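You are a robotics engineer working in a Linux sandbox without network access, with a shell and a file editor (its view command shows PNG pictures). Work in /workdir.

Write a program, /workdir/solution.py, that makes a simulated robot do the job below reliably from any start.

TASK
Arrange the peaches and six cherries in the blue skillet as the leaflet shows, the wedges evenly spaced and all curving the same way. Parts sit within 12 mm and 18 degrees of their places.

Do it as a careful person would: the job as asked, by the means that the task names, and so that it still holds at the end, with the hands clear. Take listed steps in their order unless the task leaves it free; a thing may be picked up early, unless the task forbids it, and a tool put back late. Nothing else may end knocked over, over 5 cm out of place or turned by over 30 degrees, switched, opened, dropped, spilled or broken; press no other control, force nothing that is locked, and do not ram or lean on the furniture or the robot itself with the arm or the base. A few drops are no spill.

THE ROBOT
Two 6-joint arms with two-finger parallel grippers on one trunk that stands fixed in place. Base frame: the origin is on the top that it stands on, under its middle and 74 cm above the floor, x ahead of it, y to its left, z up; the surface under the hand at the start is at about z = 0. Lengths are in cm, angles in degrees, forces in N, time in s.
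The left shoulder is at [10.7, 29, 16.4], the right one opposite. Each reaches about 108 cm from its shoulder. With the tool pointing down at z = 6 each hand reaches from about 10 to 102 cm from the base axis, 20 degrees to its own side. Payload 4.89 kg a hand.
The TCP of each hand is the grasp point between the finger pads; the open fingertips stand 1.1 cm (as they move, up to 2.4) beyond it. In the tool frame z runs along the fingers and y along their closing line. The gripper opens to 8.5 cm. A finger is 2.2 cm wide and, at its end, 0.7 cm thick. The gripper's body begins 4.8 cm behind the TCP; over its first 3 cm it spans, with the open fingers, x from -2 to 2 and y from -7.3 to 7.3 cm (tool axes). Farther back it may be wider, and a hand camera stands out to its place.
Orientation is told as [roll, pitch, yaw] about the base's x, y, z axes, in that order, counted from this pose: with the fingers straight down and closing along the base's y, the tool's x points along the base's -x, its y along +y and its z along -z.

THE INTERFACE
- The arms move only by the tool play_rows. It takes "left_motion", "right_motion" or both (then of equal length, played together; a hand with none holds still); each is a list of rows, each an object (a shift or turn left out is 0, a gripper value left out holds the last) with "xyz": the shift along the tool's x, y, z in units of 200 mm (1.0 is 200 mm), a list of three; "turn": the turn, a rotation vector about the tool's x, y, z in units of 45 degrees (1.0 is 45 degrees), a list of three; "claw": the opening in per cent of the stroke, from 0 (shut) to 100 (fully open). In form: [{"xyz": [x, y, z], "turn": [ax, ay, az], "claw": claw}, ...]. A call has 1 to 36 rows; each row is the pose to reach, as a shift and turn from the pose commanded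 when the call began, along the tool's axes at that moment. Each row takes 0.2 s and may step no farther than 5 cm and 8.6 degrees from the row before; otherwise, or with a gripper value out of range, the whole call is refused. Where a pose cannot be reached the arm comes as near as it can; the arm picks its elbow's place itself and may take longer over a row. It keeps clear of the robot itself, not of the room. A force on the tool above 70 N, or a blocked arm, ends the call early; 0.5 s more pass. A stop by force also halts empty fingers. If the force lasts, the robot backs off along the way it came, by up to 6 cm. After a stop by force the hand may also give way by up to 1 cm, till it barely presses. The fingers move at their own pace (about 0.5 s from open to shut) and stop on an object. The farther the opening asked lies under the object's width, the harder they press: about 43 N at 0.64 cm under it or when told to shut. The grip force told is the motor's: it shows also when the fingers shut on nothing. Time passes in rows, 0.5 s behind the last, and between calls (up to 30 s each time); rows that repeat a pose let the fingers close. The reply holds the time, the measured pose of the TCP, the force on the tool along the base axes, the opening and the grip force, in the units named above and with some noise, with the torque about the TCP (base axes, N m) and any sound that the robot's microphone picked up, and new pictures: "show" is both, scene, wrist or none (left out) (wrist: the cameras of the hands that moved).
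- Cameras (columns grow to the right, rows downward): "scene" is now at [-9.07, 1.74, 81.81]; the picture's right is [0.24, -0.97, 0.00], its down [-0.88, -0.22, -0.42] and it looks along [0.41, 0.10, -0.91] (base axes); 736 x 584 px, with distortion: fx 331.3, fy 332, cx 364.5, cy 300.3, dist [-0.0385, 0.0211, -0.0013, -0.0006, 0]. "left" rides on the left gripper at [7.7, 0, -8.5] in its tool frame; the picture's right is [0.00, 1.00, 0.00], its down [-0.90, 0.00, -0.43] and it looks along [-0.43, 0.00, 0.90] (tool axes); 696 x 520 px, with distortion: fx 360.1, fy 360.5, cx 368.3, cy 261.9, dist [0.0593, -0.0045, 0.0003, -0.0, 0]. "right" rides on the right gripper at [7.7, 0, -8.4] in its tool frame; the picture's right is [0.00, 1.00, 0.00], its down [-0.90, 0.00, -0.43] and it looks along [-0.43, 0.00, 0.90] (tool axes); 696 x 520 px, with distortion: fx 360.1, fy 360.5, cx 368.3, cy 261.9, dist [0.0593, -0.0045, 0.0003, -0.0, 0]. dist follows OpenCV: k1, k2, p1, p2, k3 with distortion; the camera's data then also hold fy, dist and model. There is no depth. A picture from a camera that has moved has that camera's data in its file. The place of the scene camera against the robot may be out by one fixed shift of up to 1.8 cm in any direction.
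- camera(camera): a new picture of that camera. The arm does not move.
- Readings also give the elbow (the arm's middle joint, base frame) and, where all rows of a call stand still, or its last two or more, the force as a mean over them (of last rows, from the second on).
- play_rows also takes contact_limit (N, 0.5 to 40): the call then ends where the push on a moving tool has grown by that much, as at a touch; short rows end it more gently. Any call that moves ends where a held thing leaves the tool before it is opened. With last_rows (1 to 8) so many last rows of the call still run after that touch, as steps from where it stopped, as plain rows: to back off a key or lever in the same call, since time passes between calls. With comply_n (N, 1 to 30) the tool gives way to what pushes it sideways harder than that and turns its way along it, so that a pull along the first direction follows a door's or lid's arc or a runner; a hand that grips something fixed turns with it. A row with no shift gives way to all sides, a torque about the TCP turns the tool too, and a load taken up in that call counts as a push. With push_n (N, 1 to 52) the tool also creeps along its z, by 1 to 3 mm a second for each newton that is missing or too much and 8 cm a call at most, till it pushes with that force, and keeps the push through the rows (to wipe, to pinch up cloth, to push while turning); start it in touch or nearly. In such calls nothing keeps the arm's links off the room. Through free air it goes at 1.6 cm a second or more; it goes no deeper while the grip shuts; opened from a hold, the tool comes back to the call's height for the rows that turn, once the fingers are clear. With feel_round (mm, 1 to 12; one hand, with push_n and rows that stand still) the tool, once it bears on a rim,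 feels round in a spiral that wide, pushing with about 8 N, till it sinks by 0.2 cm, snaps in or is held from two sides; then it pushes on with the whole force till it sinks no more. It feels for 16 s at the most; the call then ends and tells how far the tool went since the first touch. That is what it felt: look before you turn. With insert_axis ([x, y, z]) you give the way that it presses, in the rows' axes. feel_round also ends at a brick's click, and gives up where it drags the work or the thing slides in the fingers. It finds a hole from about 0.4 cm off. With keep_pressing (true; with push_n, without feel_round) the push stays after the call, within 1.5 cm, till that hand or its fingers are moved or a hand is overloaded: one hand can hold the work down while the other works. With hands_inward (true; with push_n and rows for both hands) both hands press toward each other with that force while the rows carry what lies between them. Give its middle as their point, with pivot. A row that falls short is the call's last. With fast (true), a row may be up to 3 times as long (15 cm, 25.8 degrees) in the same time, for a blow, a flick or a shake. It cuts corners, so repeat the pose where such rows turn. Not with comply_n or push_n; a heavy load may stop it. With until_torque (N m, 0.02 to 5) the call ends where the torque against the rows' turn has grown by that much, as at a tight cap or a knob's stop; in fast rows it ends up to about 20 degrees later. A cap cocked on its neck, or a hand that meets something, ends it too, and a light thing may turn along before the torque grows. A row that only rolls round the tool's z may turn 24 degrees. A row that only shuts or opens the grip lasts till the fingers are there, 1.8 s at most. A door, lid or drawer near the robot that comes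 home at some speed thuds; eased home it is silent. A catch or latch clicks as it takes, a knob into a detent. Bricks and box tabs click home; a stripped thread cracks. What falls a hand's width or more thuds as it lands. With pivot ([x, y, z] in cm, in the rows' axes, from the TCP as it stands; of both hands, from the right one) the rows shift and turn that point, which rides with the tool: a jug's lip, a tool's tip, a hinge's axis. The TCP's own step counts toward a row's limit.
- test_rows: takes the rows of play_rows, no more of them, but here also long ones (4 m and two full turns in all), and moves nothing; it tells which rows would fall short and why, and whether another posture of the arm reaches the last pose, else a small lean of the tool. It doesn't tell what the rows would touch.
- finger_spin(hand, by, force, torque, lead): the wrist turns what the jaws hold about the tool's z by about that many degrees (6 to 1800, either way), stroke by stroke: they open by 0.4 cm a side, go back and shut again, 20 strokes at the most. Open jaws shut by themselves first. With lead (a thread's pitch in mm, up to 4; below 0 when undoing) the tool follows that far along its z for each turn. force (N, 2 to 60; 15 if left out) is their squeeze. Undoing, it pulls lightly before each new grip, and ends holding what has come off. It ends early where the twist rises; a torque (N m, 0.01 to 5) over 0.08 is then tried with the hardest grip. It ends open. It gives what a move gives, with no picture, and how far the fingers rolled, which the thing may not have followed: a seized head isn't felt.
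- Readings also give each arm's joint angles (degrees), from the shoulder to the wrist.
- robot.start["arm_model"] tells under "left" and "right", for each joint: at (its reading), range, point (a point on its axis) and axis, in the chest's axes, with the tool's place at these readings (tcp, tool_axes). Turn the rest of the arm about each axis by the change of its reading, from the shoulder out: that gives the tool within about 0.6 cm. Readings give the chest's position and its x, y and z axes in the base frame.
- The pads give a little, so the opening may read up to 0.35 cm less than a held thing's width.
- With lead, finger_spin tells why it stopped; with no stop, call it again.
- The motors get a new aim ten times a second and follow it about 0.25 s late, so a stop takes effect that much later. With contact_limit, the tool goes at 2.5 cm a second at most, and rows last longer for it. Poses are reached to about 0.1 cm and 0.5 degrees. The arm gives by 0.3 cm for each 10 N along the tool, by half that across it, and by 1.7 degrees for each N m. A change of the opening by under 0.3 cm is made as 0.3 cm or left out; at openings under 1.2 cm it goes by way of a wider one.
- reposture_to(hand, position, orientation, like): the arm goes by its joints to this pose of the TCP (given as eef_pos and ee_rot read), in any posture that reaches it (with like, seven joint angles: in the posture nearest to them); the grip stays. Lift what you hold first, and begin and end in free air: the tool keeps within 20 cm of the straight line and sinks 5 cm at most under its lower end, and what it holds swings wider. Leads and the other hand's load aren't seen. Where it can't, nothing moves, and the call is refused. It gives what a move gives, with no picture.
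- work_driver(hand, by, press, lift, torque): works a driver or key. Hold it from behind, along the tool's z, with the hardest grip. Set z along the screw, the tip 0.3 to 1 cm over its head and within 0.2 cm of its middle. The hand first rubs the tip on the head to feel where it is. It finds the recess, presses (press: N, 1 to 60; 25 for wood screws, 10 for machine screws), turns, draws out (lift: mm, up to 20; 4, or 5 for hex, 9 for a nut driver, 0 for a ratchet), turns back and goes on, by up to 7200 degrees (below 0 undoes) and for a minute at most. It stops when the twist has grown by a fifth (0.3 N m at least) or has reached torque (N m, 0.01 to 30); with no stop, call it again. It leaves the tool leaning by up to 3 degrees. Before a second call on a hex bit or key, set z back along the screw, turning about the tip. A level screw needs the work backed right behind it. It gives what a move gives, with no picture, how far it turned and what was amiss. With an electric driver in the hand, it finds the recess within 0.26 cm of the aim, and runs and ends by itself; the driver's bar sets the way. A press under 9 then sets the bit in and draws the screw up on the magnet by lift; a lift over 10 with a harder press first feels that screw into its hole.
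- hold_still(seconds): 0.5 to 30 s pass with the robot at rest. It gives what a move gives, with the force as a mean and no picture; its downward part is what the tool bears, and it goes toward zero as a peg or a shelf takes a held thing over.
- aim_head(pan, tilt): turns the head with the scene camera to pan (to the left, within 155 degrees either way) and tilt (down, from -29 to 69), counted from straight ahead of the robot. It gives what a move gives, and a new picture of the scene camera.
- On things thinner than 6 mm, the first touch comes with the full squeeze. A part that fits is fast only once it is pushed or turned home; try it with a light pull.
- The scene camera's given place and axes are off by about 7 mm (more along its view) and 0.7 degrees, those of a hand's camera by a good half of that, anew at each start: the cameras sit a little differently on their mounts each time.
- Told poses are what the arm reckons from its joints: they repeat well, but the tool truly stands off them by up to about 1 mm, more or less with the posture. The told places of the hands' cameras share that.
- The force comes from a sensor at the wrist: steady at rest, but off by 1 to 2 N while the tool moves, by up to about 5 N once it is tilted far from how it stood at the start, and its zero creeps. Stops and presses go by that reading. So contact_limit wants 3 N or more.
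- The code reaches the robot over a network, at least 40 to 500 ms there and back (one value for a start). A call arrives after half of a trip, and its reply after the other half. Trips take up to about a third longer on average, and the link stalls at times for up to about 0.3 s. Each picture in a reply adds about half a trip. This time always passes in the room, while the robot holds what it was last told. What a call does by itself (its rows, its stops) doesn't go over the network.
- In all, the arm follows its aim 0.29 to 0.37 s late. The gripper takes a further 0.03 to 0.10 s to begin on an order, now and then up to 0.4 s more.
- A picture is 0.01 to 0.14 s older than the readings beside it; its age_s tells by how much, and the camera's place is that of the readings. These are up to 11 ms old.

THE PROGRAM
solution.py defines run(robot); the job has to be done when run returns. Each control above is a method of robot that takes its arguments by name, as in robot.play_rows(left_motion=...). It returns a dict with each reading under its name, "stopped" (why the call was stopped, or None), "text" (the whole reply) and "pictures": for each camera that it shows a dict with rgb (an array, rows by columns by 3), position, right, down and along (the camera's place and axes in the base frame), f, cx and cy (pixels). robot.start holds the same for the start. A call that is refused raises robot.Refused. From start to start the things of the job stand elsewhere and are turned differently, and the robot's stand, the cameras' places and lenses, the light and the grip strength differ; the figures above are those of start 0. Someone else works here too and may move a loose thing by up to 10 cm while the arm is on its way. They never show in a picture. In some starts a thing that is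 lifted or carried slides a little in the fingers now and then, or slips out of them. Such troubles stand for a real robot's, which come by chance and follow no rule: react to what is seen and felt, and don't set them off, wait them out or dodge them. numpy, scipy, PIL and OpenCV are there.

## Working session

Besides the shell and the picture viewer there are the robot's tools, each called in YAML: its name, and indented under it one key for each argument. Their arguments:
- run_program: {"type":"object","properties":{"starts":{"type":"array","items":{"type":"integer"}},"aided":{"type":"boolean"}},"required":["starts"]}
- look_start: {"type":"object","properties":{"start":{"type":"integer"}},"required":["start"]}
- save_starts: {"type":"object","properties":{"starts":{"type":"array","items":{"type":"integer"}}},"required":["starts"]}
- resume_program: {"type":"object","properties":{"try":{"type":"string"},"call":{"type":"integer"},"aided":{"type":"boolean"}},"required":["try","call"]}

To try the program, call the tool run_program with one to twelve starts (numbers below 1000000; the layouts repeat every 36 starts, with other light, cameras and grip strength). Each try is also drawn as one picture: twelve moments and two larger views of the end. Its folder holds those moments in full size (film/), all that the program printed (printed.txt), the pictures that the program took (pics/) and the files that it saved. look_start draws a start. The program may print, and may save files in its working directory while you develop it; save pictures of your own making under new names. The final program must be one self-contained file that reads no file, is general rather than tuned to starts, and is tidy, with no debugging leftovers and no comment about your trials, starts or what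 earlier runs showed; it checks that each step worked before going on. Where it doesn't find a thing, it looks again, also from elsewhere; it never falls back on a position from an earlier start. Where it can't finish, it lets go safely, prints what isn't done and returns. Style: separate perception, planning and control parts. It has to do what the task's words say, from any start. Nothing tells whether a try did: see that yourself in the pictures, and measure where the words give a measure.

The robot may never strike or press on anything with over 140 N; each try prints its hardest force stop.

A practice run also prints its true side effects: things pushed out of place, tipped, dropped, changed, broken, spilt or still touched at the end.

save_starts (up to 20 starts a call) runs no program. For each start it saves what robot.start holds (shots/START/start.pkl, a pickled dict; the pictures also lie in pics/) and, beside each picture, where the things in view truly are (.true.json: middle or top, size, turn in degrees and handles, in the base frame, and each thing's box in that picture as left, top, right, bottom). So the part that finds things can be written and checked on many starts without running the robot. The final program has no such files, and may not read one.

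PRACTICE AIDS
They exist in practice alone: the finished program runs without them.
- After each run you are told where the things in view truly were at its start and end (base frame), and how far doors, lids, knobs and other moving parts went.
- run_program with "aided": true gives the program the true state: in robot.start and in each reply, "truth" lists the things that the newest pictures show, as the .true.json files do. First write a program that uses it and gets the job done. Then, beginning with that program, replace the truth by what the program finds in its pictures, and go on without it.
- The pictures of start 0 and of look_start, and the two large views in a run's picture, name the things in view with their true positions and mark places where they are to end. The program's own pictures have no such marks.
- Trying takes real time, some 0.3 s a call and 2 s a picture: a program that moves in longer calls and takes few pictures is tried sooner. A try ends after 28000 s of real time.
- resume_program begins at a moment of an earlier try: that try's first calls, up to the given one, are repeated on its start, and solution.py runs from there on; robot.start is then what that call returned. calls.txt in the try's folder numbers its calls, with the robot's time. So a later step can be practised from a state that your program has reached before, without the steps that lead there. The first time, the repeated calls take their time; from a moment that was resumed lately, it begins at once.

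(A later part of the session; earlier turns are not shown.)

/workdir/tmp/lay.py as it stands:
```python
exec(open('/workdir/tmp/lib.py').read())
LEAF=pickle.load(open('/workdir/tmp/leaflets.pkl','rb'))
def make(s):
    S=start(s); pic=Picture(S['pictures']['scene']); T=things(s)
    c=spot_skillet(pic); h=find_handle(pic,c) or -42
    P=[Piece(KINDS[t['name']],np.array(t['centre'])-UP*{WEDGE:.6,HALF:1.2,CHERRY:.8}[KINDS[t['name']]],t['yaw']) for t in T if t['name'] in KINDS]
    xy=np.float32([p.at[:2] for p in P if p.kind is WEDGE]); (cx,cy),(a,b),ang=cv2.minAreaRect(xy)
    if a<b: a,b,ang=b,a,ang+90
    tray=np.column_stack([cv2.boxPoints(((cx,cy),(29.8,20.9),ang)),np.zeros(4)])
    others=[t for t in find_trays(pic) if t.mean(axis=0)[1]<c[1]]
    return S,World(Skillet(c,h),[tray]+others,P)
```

```bash
cd /workdir; cat src/30_pictures.py src/35_fruit.py; cat dev/harness.py; cat tmp/build.sh tmp/ed5.py
```

```text
# ======================================================================================
# Perception
# ======================================================================================

class Picture:
    """A camera's picture, with the means to go between its pixels and places in the room.

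    `misfit` corrects the camera's told place: a shift and a rotation vector in its own axes.
    `white` is the colour that the pale worktop has for this camera.
    `hand` holds points on the fingertips, and on what they hold, in front of a hand's camera.
    """

    def __init__(self, data, misfit=None, white=None, hand=None):
        self.data, self.hand = data, hand
        misfit = np.zeros(6) if misfit is None else misfit
        told = np.column_stack([data['right'], data['down'], data['along']])
        self.position = data['position'] + told @ misfit[:3]
        self.axes = told @ Rotation.from_rotvec(misfit[3:], degrees=True).as_matrix()
        self.lens = np.array([[data['f'], 0, data['cx']], [0, data.get('fy', data['f']), data['cy']], [0, 0, 1]])
        self.distortion = np.array(data.get('dist', np.zeros(5)), float)
        self.rgb = data['rgb']
        self.white = self.worktop_colour() if white is None else white

    @cached_property
    def colour(self):
        """The picture with the worktop's colour as (1, 1, 1)."""
        return cv2.GaussianBlur(np.float32(self.rgb / self.white), (0, 0), 0.7)

    def worktop_colour(self):
        colours = self.sample(np.float32(self.rgb), level_grid(WORKTOP, 0, 1.0)).reshape(-1, 3)
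        colours = colours[colours.max(axis=1) < 250]
        return np.median(colours[colours.min(axis=1) >= np.median(colours.min(axis=1))], axis=0)

    def project(self, points):
        """The pixels of these points; far outside the picture for points that lie out of view."""
        local = (points - self.position) @ self.axes
        depth = np.maximum(local[..., 2], 1e-3)
        x, y = np.clip(local[..., 0] / depth, -2, 2), np.clip(local[..., 1] / depth, -2, 2)
        k1, k2, p1, p2, k3 = self.distortion
        r2 = x * x + y * y
        radial = 1 + r2 * (k1 + r2 * (k2 + r2 * k3))
        bent = np.stack([x * radial + 2 * p1 * x * y + p2 * (r2 + 2 * x * x),
                         y * radial + 2 * p2 * x * y + p1 * (r2 + 2 * y * y)], axis=-1)
        return np.where((r2 < 3)[..., None], bent * np.diag(self.lens)[:2] + self.lens[:2, 2], -1000)

    def on_level(self, pixels, height):
        """The points at this height that the pixels show."""
        flat = cv2.undistortPoints(np.float64(pixels).reshape(-1, 1, 2), self.lens, self.distortion)[:, 0]
        rays = np.column_stack([flat, np.ones(len(flat))]) @ self.axes.T
        return self.position + rays * ((height - self.position[2]) / rays[:, 2])[:, None]

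    def looks_down_on(self, point):
        """Whether the camera sees a point steeply enough to judge what lies there."""
        return apart(point, self.position) < 1.2 * (self.position[2] - point[2])

    def sample(self, image, points):
        """The values of an image at a two-dimensional array of points; NaN where out of view."""
        pixels = np.float32(self.project(points))
        return cv2.remap(image, pixels, None, cv2.INTER_LINEAR, borderValue=(math.nan,) * 4)


WORKTOP = (0, 70, -60, 60)
USUAL_MISFIT = np.array([0.3, 0.3, 0.7, 0.3, 0.3, 0.3])


def level_grid(bounds, height, spacing):
    x, y = np.meshgrid(np.arange(*bounds[:2], spacing), np.arange(*bounds[2:], spacing), indexing='ij')
    return np.dstack([x, y, np.full(x.shape, float(height))])


def disc(inner, outer):
    """A kernel that takes the mean over a ring with these radii in pixels."""
    radius = np.hypot(*np.mgrid[-outer:outer + 1, -outer:outer + 1])
    ring = np.float32((radius >= inner) & (radius <= outer))
    return ring / ring.sum()


def blueness(picture):
    red, _, blue = cv2.split(picture.colour)
    return np.maximum(blue - 1.15 * red, 0)


# ---------------------------------------------------------------- the skillet

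def spot_skillet(picture):
    """The rough middle of the skillet, as a warm-coloured disc in a dark ring; or None."""
    grid = level_grid(WORKTOP, RIM_HEIGHT - 0.5, 0.5)
    colour = picture.sample(picture.colour, grid)
    warm = np.float32(colour[..., 0] > 1.8 * colour[..., 2] + 0.05)
    dark = np.float32(colour[..., 0] < 0.3)
    score = cv2.filter2D(warm, -1, disc(0, 18)) * cv2.filter2D(dark, -1, disc(24, 27))
    best = np.unravel_index(np.argmax(score), score.shape)
    return grid[best] * [1, 1, 0] if score[best] > 0.25 else None


def rim_pixels(picture, centre, search):
    """The pixels where the skillet's inside meets its blue rim, sought round a rough middle."""
    radii = RIM_RADIUS + np.arange(-search, search + 0.5, 0.04)
    points = centre + UP * RIM_HEIGHT + around(120)[:, None] * radii[:, None]
    blue = cv2.GaussianBlur(picture.sample(blueness(picture), points), (9, 1), 1.5)
    found = []
    for profile, line in zip(blue, points):
        if np.isnan(profile).any() or profile.max() < 0.07:
            continue
        first = np.argmax(profile > profile.max() / 2)
        if first > 0:
            share = (profile.max() / 2 - profile[first - 1]) / (profile[first] - profile[first - 1])
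            found.append(line[first - 1] + share * (line[first] - line[first - 1]))
    return picture.project(np.reshape(found, (-1, 3)))


def rim_errors(picture, pixels, centre):
    return np.hypot(*(picture.on_level(pixels, RIM_HEIGHT)[:, :2] - centre[:2]).T) - RIM_RADIUS


def fit_rim(picture, centre, search):
    """The middle of the rim that is seen near a rough middle, or None if too little of it fits."""
    for width, tolerance in ((search, 0.4), (0.7, 0.15)):
        pixels = rim_pixels(picture, centre, width)
        if len(pixels) < 20:
            return None
        fit = least_squares(lambda xy: rim_errors(picture, pixels, xy), centre[:2], loss='cauchy', f_scale=tolerance)
        centre = np.append(fit.x, 0)
    return centre if np.sum(np.abs(fit.fun) < 0.3) >= 20 else None


def find_handle(picture, centre):
    """The bearing of the skillet's handle, or None if the picture does not show it."""
    directions = around(720)
    points = centre + UP * HANDLE_HEIGHT + directions[:, None] * np.arange(15.5, 21, 0.25)[:, None]
    blue = picture.sample(blueness(picture), points)
    share = np.mean(blue > 0.06, axis=1)
    offsets = np.arange(-24, 25)
    windows = (np.arange(720)[:, None] + offsets) % 720
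    scores = share[windows] @ np.where(np.abs(offsets) < 8, 1 / 15, np.where(np.abs(offsets) > 14, -1 / 20, 0))
    window = windows[np.argmax(scores)]
    if scores.max() < 0.7 or np.isnan(blue[window]).any():
        return None
    return bearing(share[window] @ directions[window])


def calibrate(views, centre):
    """A hand camera's misfit and the skillet's middle, from several views of the rim."""
    misfit = np.zeros(6)
    for search in (1.5, 0.6):
        pictures = [Picture(view.data, misfit, view.white) for view in views]
        rims = [(picture, rim_pixels(picture, centre, search)) for picture in pictures]

        def errors(x):
            parts = [rim_errors(Picture(picture.data, x[:6], picture.white), pixels, x[6:])
                     for picture, pixels in rims if len(pixels)]
            return np.concatenate([search * np.arctan(part / search * 4) / 0.4 for part in parts] + [x[:6] / USUAL_MISFIT])

        fit = least_squares(errors, np.r_[misfit, centre[:2]])
        misfit, centre = fit.x[:6], np.append(fit.x[6:], 0)
    return misfit, centre


# ---------------------------------------------------------------- the trays

def find_trays(picture):
    """The corners of the green trays, as far as the picture shows them."""
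    spacing = 0.15
    grid = level_grid(WORKTOP, TRAY_RIM_HEIGHT, spacing)
    red, green, blue = cv2.split(picture.sample(picture.colour, grid))
    mask = np.uint8((green > 1.12 * red + 0.02) & (green > 1.04 * blue))
    mask = cv2.morphologyEx(mask, cv2.MORPH_OPEN, np.ones((3, 3)))
    mask = cv2.morphologyEx(mask, cv2.MORPH_CLOSE, np.ones((7, 7)))
    trays = []
    for contour in cv2.findContours(mask, cv2.RETR_EXTERNAL, cv2.CHAIN_APPROX_SIMPLE)[0]:
        if cv2.contourArea(contour) * spacing ** 2 > 50:
            corners = cv2.boxPoints(cv2.minAreaRect(contour))[:, ::-1] * spacing + grid[0, 0, :2]
            trays.append(np.column_stack([corners, np.zeros(4)]))
    return trays


# ---------------------------------------------------------------- the fruit

def cherry_votes(picture):
    """For each pixel, from 1 where it has a cherry's colour to -1 where it has not."""
    red, green, blue = cv2.split(picture.colour)
    purple = ((red + blue) / 2 - green) / (red + 0.05)
    votes = np.minimum((purple - 0.17) / 0.04, (red - np.maximum(green, blue) - 0.03) / 0.03)
    return with_glints(np.clip(votes, -1, 1), picture, widest=0.5)


def peach_votes(picture):
    """For each pixel, from 1 where it has a peach's colour to -1 where it has not.

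    Peach is yellower than the caramel. A sheen adds white light, which leaves the hue of the
    squared colours as it is; where the sheen washes the colour out, a pixel says little.
    """
    red, green, blue = cv2.split(picture.colour)
    hue = (green ** 2 - blue ** 2) / np.maximum(red ** 2 - blue ** 2, 1e-3)
    plain = np.minimum((green - (red + blue) / 2 - 0.011) / 0.015, (red - blue - 0.14) / 0.05)
    shiny = np.minimum.reduce([(hue - 0.36) / 0.025, (red - blue - 0.2) / 0.05, (0.8 * red - blue) / 0.04])
    not_green = np.where(picture.rgb[..., 0] > 245, 1, (red - green) / 0.04)
    pale = np.clip((green - 0.35) / 0.25, 0, 1) * (red > green - 0.1)
    votes = np.clip(np.minimum(np.maximum(plain, shiny), not_green), 0.7 * pale - 1, 1)
    return with_glints(votes, picture, widest=1.3)


def with_glints(votes, picture, widest):
    """The votes with bright gaps of up to this width, and the small holes in patches, counted for the colour."""
    scale = picture.lens[0, 0] / picture.position[2]
    size = 2 * round(widest * scale / 2) + 1
    patches = np.uint8(votes > 0.5)
    bridged = cv2.morphologyEx(patches, cv2.MORPH_CLOSE, cv2.getStructuringElement(cv2.MORPH_ELLIPSE, (size, size)))
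    patches |= bridged & (picture.colour[..., 0] > 0.95) & (picture.colour[..., 0] > picture.colour[..., 1] - 0.2)
    _, gaps, facts, _ = cv2.connectedComponentsWithStats(1 - patches, connectivity=4)
    small = facts[:, cv2.CC_STAT_AREA] < (3 * widest * scale) ** 2
    return np.where((patches > 0) | small[gaps], np.maximum(votes, 0.7), votes)


def hull_mask(shape, pixels):
    return cv2.fillConvexPoly(np.zeros(shape[:2], np.uint8), cv2.convexHull(np.int32(pixels)), 1) > 0


def open_view(picture, skillet, inside):
    """Where the picture shows the skillet's inside, or else what lies outside it, without the hand in the way."""
    height, width = shape = picture.rgb.shape[:2]
    rim = picture.project(skillet.centre + around(90) * RIM_RADIUS + UP * RIM_HEIGHT)
    foot = picture.project(skillet.centre + around(90) * CARAMEL_RADIUS)
    area = hull_mask(shape, rim) if inside else ~hull_mask(shape, np.vstack([rim, foot]))
    tips = picture.project(picture.hand)
    sides = [[x, y] for x in (0, width) for y in (0.7 * height, height)]
    return area & ~hull_mask(shape, np.vstack([tips, sides]))


class Evidence:
    """The votes of one picture for fruit of a kind's colour; they are 0 where it shows nothing."""

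    def __init__(self, picture, kind, skillet, inside):
        self.picture, self.shown = picture, open_view(picture, skillet, inside)
        self.votes = (cherry_votes if kind is CHERRY else peach_votes)(picture) * self.shown
        self.unexplained = self.votes.copy()

    def cover(self, piece):
        """The window of the picture round a piece, the piece's silhouette in it, and its whole area."""
        pixels = self.picture.project(piece.surface)
        low = np.int32(pixels.min(axis=(0, 1)))
        size = np.minimum(np.int32(pixels.max(axis=(0, 1))) + 2 - low, 400)
        mask = np.zeros(size[::-1], np.uint8)
        rings = np.int32((pixels - low) * 16)
        for first in range(0, len(rings) - 1, 3):
            cv2.fillConvexPoly(mask, cv2.convexHull(rings[first:first + 4].reshape(-1, 2)), 1, cv2.LINE_8, 4)
        (left, top), (right, bottom) = np.clip([low, low + size], 0, self.shown.shape[::-1])
        inner = mask[max(top - low[1], 0):, max(left - low[0], 0):][:bottom - top, :right - left]
        return np.s_[top:bottom, left:right], inner > 0, max(cv2.countNonZero(mask), 1)

    def pixel_size(self, point):
        return max((point - self.picture.position) @ self.picture.axes[:, 2], 1.0) / self.picture.lens[0, 0]

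    def gain(self, piece):
        """The square centimetres of fruit that a piece would explain, less those that speak against it."""
        window, mask, _ = self.cover(piece)
        return self.unexplained[window][mask].sum() * self.pixel_size(piece.at) ** 2

    def share_shown(self, piece):
        window, mask, area = self.cover(piece)
        return self.shown[window][mask].sum() / area

    def agreement(self, piece):
        """The mean vote on as much of the piece as is shown."""
        window, mask, _ = self.cover(piece)
        return self.votes[window][mask].sum() / max(self.shown[window][mask].sum(), 1)

    def leave_to_explain(self, pieces):
        self.unexplained = self.votes.copy()
        for piece in pieces:
            window, mask, _ = self.cover(piece)
            self.unexplained[window][mask] = np.minimum(self.votes[window][mask], 0)

    def thick_spots(self, height, least):
        """Points at a height under the middles of unexplained patches that are at least so thick."""
        depth = cv2.distanceTransform(np.uint8(self.unexplained > 0.3), cv2.DIST_L2, 3)
        rows, columns = np.nonzero((depth > 2.5) & (depth == cv2.dilate(depth, np.ones((21, 21)))))
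        if not len(rows):
            return []
        points = self.picture.on_level(np.column_stack([columns, rows]), height)
        return [(2 * radius * self.pixel_size(point), point) for radius, point in zip(depth[rows, columns], points)
                if 2 * radius * self.pixel_size(point) > least and self.picture.looks_down_on(point)]


def climb(piece, views, steps, rounds):
    """Move a piece by ever smaller steps to where it explains the most. Returns its gain and the piece."""
    def moved(piece, change):
        at = piece.at + turn(UP, piece.yaw) @ change[:3]
        return replace(piece, at=at, yaw=piece.yaw + change[3], roll=piece.roll + change[4], pitch=piece.pitch + change[5])

    changes = np.diag(steps)[np.nonzero(steps)]
    changes = np.vstack([changes, -changes])
    best, floor = sum(view.gain(piece) for view in views), piece.at[2] - 1e-6
    for _ in range(12 * rounds):
        before = best
        for change in changes:
            trial = moved(piece, change)
            gain = sum(view.gain(trial) for view in views) if trial.at[2] > floor else -math.inf
            if gain > best:
                best, piece = gain, trial
        if best == before:
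            changes, rounds = changes / 2, rounds - 1
            if not rounds:
                break
    return best, piece


def fit_flat(piece, views, step, rounds):
    return climb(piece, views, step * np.array([1, 1, 0, 18 * (piece.kind is WEDGE), 0, 0]), rounds)


def fit_freely(piece, views):
    """The best fit of a piece that may lie askew; it takes more than one view."""
    steps = np.array([0.5, 0.5, 0.5, 12, 20, 12]) * ([1, 1, 1, 0, 0, 0] if piece.kind is CHERRY else 1)
    lies = {WEDGE: product((0, 180), (-105, -70, -20, 30), (-18, 18)),
            HALF: [(0, 0, 0), (0, 180, 0)], CHERRY: [(0, 0, 0)]}[piece.kind]
    fits = [climb(replace(piece, yaw=piece.yaw + swing, roll=roll, pitch=pitch, askew=True), views, steps, 3)
            for swing, roll, pitch in lies]
    gain, best = max(fits, key=lambda fit: fit[0])
    return gain, from_lower_face(best) if piece.kind is WEDGE else best


def from_lower_face(wedge):
    """The same lie of a wedge, with its roll counted from the lower of its two cut faces."""
    if -115 <= wedge.roll <= 65:
        return wedge
    return replace(wedge, yaw=wedge.yaw + 180, roll=wrap(130 - wedge.roll), pitch=-wedge.pitch)


def fit_at(spot, kind, views, world):
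    """The gain and the piece of a kind that best explains a thick spot."""
    at = np.append(spot[:2], world.support_at(spot, kind))
    fits = [fit_flat(Piece(kind, at, yaw), views, 0.8, 2) for yaw in range(0, 360, 45 if kind is WEDGE else 360)]
    fits = [fit_flat(piece, views, 0.2, 2) for _, piece in sorted(fits, key=lambda fit: -fit[0])[:3]]
    return max(fits, key=lambda fit: fit[0])


def showing(views, piece):
    """Those of the views that show a piece well."""
    return [view for view in views if view.picture.looks_down_on(piece.at) and view.share_shown(piece) > 0.75]


def least_agreement(views, piece):
    return min((view.agreement(piece) for view in showing(views, piece)), default=1.0)


def settle(piece, views, world):
    """A piece's exact place, and how it lies if it does not seem to lie flat."""
    floor = np.append(piece.at[:2], world.support_at(piece.at, piece.kind))
    gain, piece = fit_flat(Piece(piece.kind, floor, piece.yaw), views, 0.15, 3)
    if least_agreement(views, piece) < 0.85:
        other_gain, other = fit_freely(piece, views)
        if other_gain > 1.15 * gain:
            return other
    return piece


def explain(views, world, kinds, wanted, unmoved):
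    """The pieces that explain the views' patches: those that have not moved, then one for each thick patch left."""
    pieces, tried = list(unmoved), []
    while len(tried) < 30:
        for view in views:
            view.leave_to_explain(pieces)
        spots = [spot for view in views for spot in view.thick_spots(TRAY_FLOOR + 1, 0.9)
                 if wanted(spot[1]) and all(apart(spot[1], other) > 0.8 for other in tried)]
        if not spots:
            break
        _, spot = max(spots, key=lambda spot: spot[0])
        tried.append(spot)
        one_half = any(piece.kind is HALF for piece in pieces + world.pieces)
        fits = [fit_at(spot, kind, views, world) for kind in kinds if not (kind is HALF and one_half)]
        fits = [(gain, piece) for gain, piece in fits if gain > piece.kind.least_area * max(2, len(showing(views, piece)))]
        if fits:
            pieces.append(max(fits, key=lambda fit: fit[0])[1])
    for index, piece in enumerate(pieces):
        if len(shown_by := showing(views, piece)) > 1:
            for view in shown_by:
                view.leave_to_explain(pieces[:index] + pieces[index + 1:])
            pieces[index] = settle(piece, shown_by, world)
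    return pieces


def find_pieces(pictures, world):
    """The world's pieces, with those that two or more of these pictures show found anew."""
    found, kept = [], []
    for inside, kinds in product((True, False), ((HALF, WEDGE), (CHERRY,))):
        views = [Evidence(picture, kinds[0], world.skillet, inside) for picture in pictures]

        def believable(piece):
            return len(showing(views, piece)) > 1 and (world.on_a_dish(piece.at) or least_agreement(views, piece) > 0.4)

        def wanted(point):
            return world.in_skillet(point) == inside and world.may_hold_fruit(point)

        known = [piece for piece in world.pieces if piece.kind in kinds and world.in_skillet(piece.at) == inside]
        unmoved = [piece for piece in known if not piece.askew and least_agreement(views, piece) > 0.8]
        found += filter(believable, explain(views, replace(world, pieces=found + kept), kinds, wanted, unmoved))
        kept += [piece for piece in known if len(showing(views, piece)) < 2]
    return found + [piece for piece in kept if not replace(world, pieces=found).nearest(piece.kind, piece.at, 1.2)]


def follow(picture, world, piece):
    """A piece as one picture shows it at about its known place; None if it does not lie so there."""
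    view = Evidence(picture, piece.kind, world.skillet, world.in_skillet(piece.at))
    if view.share_shown(piece) < 0.6:
        return piece
    view.leave_to_explain([other for other in world.pieces
                           if other is not piece and (other.kind is CHERRY) == (piece.kind is CHERRY)])
    _, now = fit_flat(piece, [view], 0.5, 4)
    return now if view.agreement(now) > piece.kind.least_agreement else None


# ---- dev harness
import pickle, time as _time, traceback
np.set_printoptions(precision=2, suppress=True, linewidth=200)
DEV = {'truth': [], 'n': 0, 'time': 0, 'log': [], 'depth': 0}
SEED = 0; LIMIT = 2700; MOST_DROPS = 7
class TimeUp(Exception): pass
_TR = open('trace.txt', 'w')
def trace(*a):
    print('%4d %6.1f' % (DEV['n'], DEV['time']), ' ' * DEV['depth'], *a, file=_TR, flush=True)
INJECT = {'peach wedge': 0.0, 'cherry': 0.0, 'peach half': 0.0}
def inject(kw):
    s = 'left' if 'left_motion' in kw else 'right'; arm = getattr(DEV['job'], s); rows = kw[s + '_motion']
    far = np.linalg.norm(np.array(rows[-1]['xyz'])) > 0.4
    if arm.load and far and 'contact_limit' not in kw and arm.aim.p[2] > 10 and DEV['rng'].random() < INJECT[arm.load.name] and DEV['drops'] < MOST_DROPS:
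        k = int(len(rows) * DEV['rng'].uniform(0.1, 1.0)); DEV['drops'] += 1
        for row in rows[k:]: row['claw'] = 100 * (arm.load.held_gap + 0.8) / 8.5
        trace('INJECTED DROP', k, len(rows))
class Spy:
    def __init__(self, robot):
        DEV['rng'] = np.random.default_rng(int(robot.start['pictures']['scene']['rgb'].sum()) + SEED); DEV['drops'] = 0
        self.r = robot; self.start = robot.start; self.Refused = robot.Refused
    def __getattr__(self, name):
        def call(**kw):
            DEV['n'] += 1
            if _time.time() - DEV['t0'] > LIMIT and not DEV.get('over'): DEV['over'] = True; raise TimeUp()
            if name == 'play_rows': inject(kw)
            r = getattr(self.r, name)(**kw)
            DEV['time'] = r.get('time', DEV['time'])
            if r.get('pictures'):
                DEV['truth'] = r.get('truth', [])
                job = DEV.get('job')
                DEV['log'].append(dict(n=DEV['n'], cam=list(r['pictures']), truth=r.get('truth'), arms=job and {a.side: dict(misfit=a.misfit, white=a.white, p=a.pose.p, R=a.pose.R, gap=a.gap, load=a.load and a.load.name) for a in (job.left, job.right)},
                    world=job and job.world and dict(centre=job.world.skillet.centre, handle=job.world.skillet.handle, trays=list(job.world.trays), pieces=[(p.kind.name, p.at, p.yaw, p.roll, p.pitch, p.askew) for p in job.world.pieces])))
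            if name == 'play_rows':
                s = 'left' if 'left_motion' in kw else 'right'
                trace('.', s[0], len(kw[s + '_motion']), np.array(r[s + '_eef_pos']), 'gap %.2f grip %.1f F' % (r[s + '_finger_gap'], r[s + '_gripper_force']), np.array(r[s + '_wrist_force']), (r['stopped'] or '')[:90], r.get('sound', ''))
            elif name == 'test_rows' and 'fall short' in r['text']:
                trace('?', r['text'][:130])
            return r
        return call
def _short(x):
    if isinstance(x, Piece): return '%s%s/%.0f' % (x.kind.name[-5:], x.at, wrap(x.yaw)) + (' roll %.0f pitch %.0f' % (x.roll, x.pitch)) * x.askew
    if isinstance(x, Stance): return '[%s s%d t%d c%.1f]' % (_short(x.piece), x.hold.spin, x.hold.tilt, x.cost)
    if isinstance(x, Stroke): return '%s[%s tilt %.0f gap %.1f len %.1f -> %s]' % ('slide' if x.gap > 4 else 'swivel' if x.slack > 0.9 else 'rake' if x.gap > 3 else 'fork' if x.gap else 'blade', x.poses[0].p - x.poses[0].back * fingertip(x.gap), math.degrees(math.acos(min(1, x.poses[0].back[2]))), x.gap, apart(x.poses[0].p, x.poses[-1].p), _short(x.outcome))
    if isinstance(x, Arm): return x.side
    if isinstance(x, Pose): return 'P%s' % x.p
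    if isinstance(x, (list, tuple)): return '<%d>' % len(x) if len(x) > 3 else '(' + ' '.join(map(_short, x)) + ')'
    if isinstance(x, (Picture, World, Planner)): return ''
    if isinstance(x, Kind): return x.name
    if isinstance(x, float): return '%.2f' % x
    return str(x)[:70]
def _err(p):
    c = [t for t in DEV['truth'] or [] if KINDS.get(t['name']) is p.kind and apart(t['centre'], p.at) < 2.5]
    t = min(c, key=lambda t: apart(t['centre'], p.at), default=None)
    return t and 'err %.2f %.0f tilt %.0f z %.1f' % (apart(t['centre'], p.at), wrap(p.yaw - t['yaw']) * (p.kind is WEDGE), t.get('tilt', 0), t['centre'][2])
def _wrap(cls, name):
    f = getattr(cls, name, None)
    if f is None: return
    def g(self, *a, **k):
        trace(name, *map(_short, a)); DEV['depth'] += 1
        try:
            r = f(self, *a, **k)
            if isinstance(r, Piece): trace('->', _short(r), _err(r))
            elif r is False: trace('-> False')
            return r
        except Trouble as e:
            trace('TROUBLE', e); raise
        finally: DEV['depth'] -= 1
    setattr(cls, name, g)
for _n in [n for n, v in vars(Job).items() if callable(v) and n not in ('__init__', 'use', 'arm_at', 'sort_out', 'clear_hands', 'places', 'go_on', 'view', 'two_views', 'note_pieces', 'is_examined', 'forget', 'set_aside')]: _wrap(Job, _n)
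for _n in ('take', 'put', 'stroke', 'take_by_horns'): _wrap(Arm, _n)
_init = Job.__init__
def _init2(self, robot): DEV['job'] = self; _init(self, robot)
Job.__init__ = _init2
KINDS = {'peach wedge': WEDGE, 'peach half': HALF, 'candied cherry': CHERRY}
_note = Job.note_pieces
def _note2(self, pictures):
    old = list(self.world.pieces); _note(self, pictures)
    for p in self.world.pieces:
        if p in old: continue
        trace('  seen', _short(p), _err(p))
    trace('  count', dict(Counter(p.kind.name for p in self.world.pieces)))
Job.note_pieces = _note2
THROW = 0.0
_deliver = Job.deliver
def _deliver2(self, arm, stance, step, index):
    rng = DEV['rng']
    if arm.load is WEDGE and rng.random() < THROW and DEV['drops'] < MOST_DROPS:
        pl = self.use(arm); C = self.world.skillet.centre
        for _ in range(30):
            y = rng.uniform(0, 360); pose = Pose(C + UP * rng.uniform(9.5, 12) + heading(rng.uniform(0, 360)) * 11.5 * rng.random() ** 0.4, tool_axes(y + stance.hold.spin, rng.choice([26, 50, 65]), y + 90))
            if pl.obstacles.cost([pose], 3, None) < 0.5 and pl.in_reach([pose], 1):
                arm.travel(pose); arm.load = None; arm.jaws(3); DEV['drops'] += 1; trace('THROWN', pose.p); raise Trouble('thrown')
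    _deliver(self, arm, stance, step, index)
Job.deliver = _deliver2
_run = run
def run(robot):
    t0 = DEV['t0'] = _time.time()
    try: _run(Spy(robot))
    except Trouble as e: print('TROUBLE', e)
    except TimeUp: print('TIME UP')
    finally:
        job = DEV['job']
        pickle.dump(DEV['log'], open('log.pkl', 'wb'))
        if job.world: print('skillet', job.world.skillet.centre[:2], '%.1f' % job.world.skillet.handle, 'real %.0f' % (_time.time() - t0), 'cpu %.0f' % _time.process_time(), 'drops', DEV['drops'])
#!/bin/bash
# usage: build.sh [python lines to append]
cd /workdir; cat src/*.py dev/harness.py > solution.py; [ -n "$1" ] && echo -e "$1" >> solution.py; python3 -m pyflakes solution.py 2>/dev/null; python3 -c "compile(open('solution.py').read(),'s','exec')"
exec(open('/workdir/tmp/ed.py').read())
import re
def edit(path, pairs):
    s=open(path).read()
    for p in pairs:
        if len(p)==2:
            assert s.count(p[0])==1,(path,p[0][:60],s.count(p[0])); s=s.replace(p[0],p[1])
        else:
            a=s.index(p[0]); b=s.index(p[1],a); s=s[:a]+p[2]+s[b:]
    open(path,'w').write(s)
```

```bash
cd /workdir; cat tmp/lib.py; echo ------; cat tmp/n3.py; echo ------; cat tmp/n2.py; echo -----; python3 tmp/ts.py 053 2>&1 | tail -45 | cut -c1-220; ls
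```

```text
import glob,pickle,json,sys,time
exec(''.join(open(f).read() for f in sorted(glob.glob('/workdir/src/*.py'))))
np.set_printoptions(precision=2,suppress=True,linewidth=200)
def start(i): return pickle.load(open(f'/workdir/shots/{i}/start.pkl','rb'))
def things(s):
    T={}
    for f in glob.glob(f'/workdir/shots/{s}/pics/*.true.json'):
        d=json.load(open(f)); d=d if isinstance(d,list) else d.get('things',d)
        for t in d: T[(t['name'],tuple(t['centre']))]=t
    return list(T.values())
def load(png):
    d={k:(np.array(v) if isinstance(v,list) else v) for k,v in json.load(open(png[:-4]+'.json')).items()}
    d['rgb']=cv2.imread(png)[:,:,::-1].copy(); return d
def sheet(ims,k,path='/workdir/tmp/a.png',scale=1):
    ims=list(ims)
    while len(ims)%k: ims.append(np.zeros_like(ims[0]))
    im=np.vstack([np.hstack(ims[i:i+k]) for i in range(0,len(ims),k)])
    if scale!=1: im=cv2.resize(im,None,fx=scale,fy=scale,interpolation=cv2.INTER_AREA if scale<1 else cv2.INTER_NEAREST)
    cv2.imwrite(path,im[:,:,::-1] if im.ndim==3 else im)
def runlog(run):
    D=glob.glob(f'/workdir/runs/{run}*')[0]; L=pickle.load(open(D+'/log.pkl','rb'))
    F=sorted([f for f in glob.glob(D+'/pics/*.png') if not f.split('/')[-1].startswith('000_')],key=lambda f:int(f.split('/')[-1].split('_')[0]))
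    assert len(F)==len(L),(len(F),len(L))
    for l,f in zip(L,F): l['png']=f
    return L
def show(run,ns,k=3,scale=0.75):
    L=runlog(run); ims=[]
    for n in ns:
        l=min([l for l in L if l['cam']!=['scene']],key=lambda l:abs(l['n']-n)); im=cv2.imread(l['png'])[:,:,::-1].copy()
        cv2.putText(im,str(l['n']),(5,25),0,0.8,(255,255,0),2); ims.append(im)
    sheet(ims,k,scale=scale)
KINDS = {'peach wedge': WEDGE, 'peach half': HALF, 'candied cherry': CHERRY, 'cherry': CHERRY}
def cases(run):
    L=runlog(run); last=L[-1]['arms']
    for l in L:
        side=l['cam'][0]
        if side=='scene' or not l['world'] or l['arms'][side]['misfit'] is None: continue
        a=l['arms'][side]; w=l['world']
        world=World(Skillet(w['centre'],w['handle']),w['trays'],[Piece(KINDS[n],*r) for n,*r in w['pieces']])
        pic=Picture(load(l['png']),a['misfit'],a['white']); pic.hand=a['p']+fingertip_corners(a['R'],a['gap']+0.6); T=[]
        if a['load']: pic.hand=np.vstack([pic.hand+a['R']@[s,0,1] for s in (-3,3)])
        for t in l['truth'] or []:
            if t['name'] in KINDS:
                k=KINDS[t['name']]; c=np.array(t['centre'],float); rest={WEDGE:0.6,HALF:1.2,CHERRY:0.8}[k]
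                p=Piece(k,c-UP*rest,t['yaw']); p.t=t; T.append(p)
        yield l,pic,world,T
def sil(pic,piece):
    m=np.zeros(pic.rgb.shape[:2],np.uint8); px=pic.project(piece.surface)
    for a,b in zip(px,px[1:]): cv2.fillConvexPoly(m,cv2.convexHull(np.int32(np.vstack([a,b])*16)),1,cv2.LINE_8,4)
    return m
------
exec(open('/workdir/tmp/lay.py').read())
def name(st): return 'slide' if st.gap>4 else 'swivel' if st.slack>.9 else 'rake' if st.gap>3 else 'fork' if st.gap else 'blade'
def walk(W,Ks,p,log):
    W=replace(W,pieces=W.pieces+[p])
    for n in range(5):
        for K in Ks:
            pl=Planner(W,K,lambda ps:all(K.leeway_down_to(q)>0 for q in ps))
            if p.askew:
                t=pl.turnover(p)
                if t: log.append('T%.0f'%lean_to_lay_flat(p,t[0].poses[0].R)[1]); return True
            elif any(pl.pick_stance(p,h) for h in WEDGE_HOLDS): log.append('P'); return True
            st=pl.shift(p,0.3)
            if st:
                log.append('%s(%.0f,%.0f,h%.1f)'%(name(st),apart(st.outcome.at,p.at),st.outcome.yaw-p.yaw,(st.poses[0].p+fingertip_corners(st.poses[0].R,st.gap))[:,2].min()-p.at[2])); W.pieces[-1]=p=st.outcome; break
        else: log.append('STUCK'); return False
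    log.append('LONG')
if __name__=='__main__':
    s=int(sys.argv[1]); mode=sys.argv[2]; S,W=make(s); Ks=[Kinematics(S['arm_model'][a],np.array(S['chest position'])) for a in ('left','right')]
    W.pieces=[p for p in W.pieces if p.kind is CHERRY]+[W.pattern()[0][0]]+[p for p in W.pieces if p.kind is WEDGE][:4]; C=W.skillet.centre; ang=W.skillet.handle+int(sys.argv[3])
    for rel in range(-90,91,15):
        for gap in (0,0.5,1.2):
            p=Piece(WEDGE,C+UP*0.9,ang+rel,*((-115,18,True) if 'boat' in mode else ()))
            if 'out' in mode:
                for r in np.arange(20,12,-0.05):
                    q=replace(p,at=C+r*heading(ang)); pts=q.points
                    if (np.hypot(*(pts-C)[:,:2].T)-(12.4+0.33*pts[:,2])).min()<gap: break
            else:
                for r in np.arange(7,13,0.05):
                    q=replace(p,at=p.at+r*heading(ang)); pts=q.points
                    if (12.15+0.3*(pts[:,2]-0.9)-np.hypot(*(pts-C)[:,:2].T)).min()<gap: break
            t=time.time(); log=[]; walk(W,Ks,q,log); print('rel %d gap %.1f r %.1f'%(rel,gap,r),*log,'%.0fs'%(time.time()-t),flush=True)
------
exec(open('/workdir/tmp/lay.py').read())
# offline walk through the whole job with the model as the oracle
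for s in map(int,sys.argv[1:]):
    S,W=make(s); KL,KR=[Kinematics(S['arm_model'][a],np.array(S['chest position'])) for a in ('left','right')]
    t=time.time(); log=[]
    for step,places in enumerate(W.pattern()):
        places=W.pattern()[step]; kind=places[0].kind; K=KL if kind is WEDGE else KR
        ok=lambda ps: all(K.leeway_down_to(p)>0 for p in ps)
        loose=[p for p in W.pieces if p.kind is kind]; unfilled=list(range(len(places))); n=0
        while loose and unfilled and n<25:
            pl=Planner(W,K,ok); done=False
            for i,choice in pl.order(places,unfilled,loose):
                tr=pl.transfer(choice,places[i])
                if tr:
                    put=pl.place_stance(places[i],tr[1].hold,tr[0]); W.pieces.remove(tr[0]); loose.remove(tr[0]); W.pieces.append(put.piece); unfilled.remove(i); done=True
                    log.append({WEDGE:'w' if tr[1].hold.spin==0 else 'W',HALF:'h',CHERRY:'c'}[kind]+('' if put.cost+tr[1].cost<3 else '(%.1f,%.1f)'%(tr[1].cost,put.cost))); break
            if done: continue
            pl.aim_at([places[i] for i in unfilled])
            for p in sorted(loose,key=lambda p:pl.shortfall(p,p)):
                st=pl.shift(p,0.3)
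                if st:
                    log.append('%s%.0f'%('s' if st.slack>.9 else 'FORK' if st.gap else 'BLADE',st.outcome.yaw-p.yaw if st.slack>.9 else apart(st.outcome.at,p.at))); W.pieces[W.pieces.index(p)]=st.outcome; loose[loose.index(p)]=st.outcome; n+=1; break
            else: log.append('STUCK%s'%[(p.at[:2].round().tolist(),round(p.yaw)) for p in loose]+str(unfilled)); break
    print(s,*log,'%.0fs'%(time.time()-t),flush=True)
-----
Traceback (most recent call last):
  File "/workdir/tmp/ts.py", line 3, in <module>
    L=[l.rstrip() for l in open(glob.glob('/workdir/runs/'+run)[0]+'/trace.txt')]
                                ~~~~~~~~~~~~~~~~~~~~~~~~~~~~~~~^^^
IndexError: list index out of range
dev
pics
runs
shots
solution.py
src
start0
tmp
```

```bash
cd /workdir; ls runs | tail -5; cat tmp/ts.py; python3 tmp/ts.py '053*13*' 2>&1 | tail -32 | cut -c1-220
```

```text
052_start13
052_start15
053_start0
053_start13
053_start15
import sys,re,glob,math
run=sys.argv[1]; a=int(sys.argv[2]) if len(sys.argv)>2 else 0; b=int(sys.argv[3]) if len(sys.argv)>3 else 1e9
L=[l.rstrip() for l in open(glob.glob('/workdir/runs/'+run)[0]+'/trace.txt')]
def tidy(s):
    s=re.sub(r'(-?\d+\.\d)\d',r'\1',s); s=re.sub(r'\s+',' ',s).replace('[ ','[').replace(' ]',']').replace('wedge[','w[').replace('roll ','r').replace('pitch ','p').replace('left','L').replace('right','R')
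    return re.sub(r'(w\[\S+ \S+) 0\.9\]',r'\1]',s)
def xy(s): return [float(v) for v in re.findall(r'\[\s*(-?[\d.]+)\s+(-?[\d.]+)',s)[-1]]
def result(i,spot,stop='count'):
    best=None; n=0
    for l in L[i+1:]:
        if ' seen ' in l and math.dist(xy(l),spot)<5 and (best is None or math.dist(xy(l),spot)<math.dist(xy(best),spot)): best=l
        if ' count ' in l: break
    return tidy(best[best.index('seen')+5:]) if best else 'nothing new'
last=''
for i,l in enumerate(L):
    m=re.match(r'\s*(\d+)\s+[\d.]+\s+(.*)',l); n=int(m[1]); t=m[2]
    if not a<=n<=b: continue
    nxt=re.sub(r'^\s*\d+\s+[\d.]+\s+','',next((x for x in L[i+1:] if not re.match(r'\s*\d+\s+[\d.]+\s+(\?|\. |clear)',x)),''))
    out=None
    if t.startswith(('THROWN','INJECTED')): out=t[:6]+' '+(result(i,xy(t)) if '[' in t else '')
    elif t.startswith('TROUBLE') and 'thrown' not in t: out=t[:110]
    elif t.startswith('work_on') and not t.endswith('None'):
        stop=any('as much as' in x for x in L[i+1:i+14] if ' . ' in x)
        out=t[8:]+' => '+result(i,xy(t))+' !'*stop
    elif t.startswith('turn_over') and nxt.startswith('take_by'):
        g=[x for x in L[i+1:i+22] if ' . ' in x]; put=next((x for x in L[i+1:i+30] if re.search(r'\d +put ',x)),None)
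        out=t+' g%.1f'%max(float(re.search(r'grip ([\d.]+)',x)[1]) for x in g[:9])+(' => '+result(i,xy(put)) if put else '')
    elif t.startswith('park') and nxt.startswith('fetch'): out=t
    elif t.startswith('deliver'): out='deliver '+t.split()[1][0]+' '+' '.join(t.split()[-2:])
    elif t.startswith(('make_room','search','survey')): out=t
    if out and out!=last: print(n,tidy(out)[:230]); last=out
69 deliver r 0 0
100 deliver l 1 0
121 deliver l 1 9
140 deliver l 1 1
161 deliver l 1 8
163 TROUBLE the peach wedge slipped out of the jaws
205 deliver l 1 8
212 TROUBLE the peach wedge does not lie as it should
242 deliver l 1 2
267 THROWN w[30.5 -10.0]/-111 err 0.0 0 tilt 25 z 1.5
300 L w[30.5 -10.0]/-110 rake[[30.3 -9.9 1.7] tilt 18 gap 3.6 len 2.0 -> w[28.6 -9.3]/-110] => w[28.6 -9.2]/-107 err 0.0 1 tilt 25 z 1.5
338 THROWN w[31.2 -11.0]/-108 err 0.1 -180 tilt 155 z 1.5
371 L w[31.2 -11.1]/-108 rake[[30.7 -10.9 2.1] tilt 18 gap 3.6 len 1.0 -> w[30.2 -10.8]/-108] => w[30.4 -10.7]/-105 err 0.1 -179 tilt 155 z 1.5
409 THROWN w[31.6 -10.7]/-91 err 0.1 -0 tilt 25 z 1.5
442 L w[34.1 -9.1]/-81 slide[[32.7 -9.4 1.] tilt 0 gap 6.0 len 0.4 -> w[34.1 -9.1]/-66] => w[34.0 -8.9]/-66 err 0.1 180 tilt 155 z 1.5
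466 L w[31.4 -10.4]/-90 rake[[31.1 -10.4 1.9] tilt 18 gap 3.6 len 2.0 -> w[29.4 -10.4]/-90] => w[29.3 -10.3]/-87 err 0.1 1 tilt 25 z 1.5
503 THROWN w[42.5 -4.2]/-6 err 0.0 1 tilt 25 z 1.5
549 L w[34.1 -9.0]/-67 slide[[33.1 -9.4 1.] tilt 0 gap 6.0 len 5.0 -> w[29.1 -9.0]/-67] => w[29.1 -9.]/-67 err 0.1 179 tilt 155 z 1.5
598 THROWN w[41.4 0.9]/33 err 0.1 2 tilt 25 z 1.5
635 make_room L w[45.3 -3.5]/-48 r-50 p-3 w[37.9 4.0]/66
638 park L w[41.4 0.7]/32
676 make_room L w[45.3 -3.5]/-48 r-50 p-3 w[41.5 0.8]/30
679 park L w[40.5 -8.5]/-41
716 make_room L w[45.3 -3.5]/-48 r-50 p-3 w[40.5 -8.2]/-42
719 make_room R w[45.3 -3.5]/-48 r-50 p-3 w[40.5 -8.2]/-42
722 TROUBLE there is no way to bring a peach wedge
758 make_room R w[45.4 -3.5]/-47 r-50 p-6 w[40.7 -8.2]/-42
761 make_room L w[45.4 -3.5]/-47 r-50 p-6 w[40.7 -8.2]/-42
764 TROUBLE there is no way to bring a peach wedge
800 make_room L w[45.3 -3.3]/-46 r-35 p-9 w[40.6 -8.2]/-42
803 make_room R w[45.3 -3.3]/-46 r-35 p-9 w[40.6 -8.2]/-42
806 TROUBLE there is no way to bring a peach wedge
```

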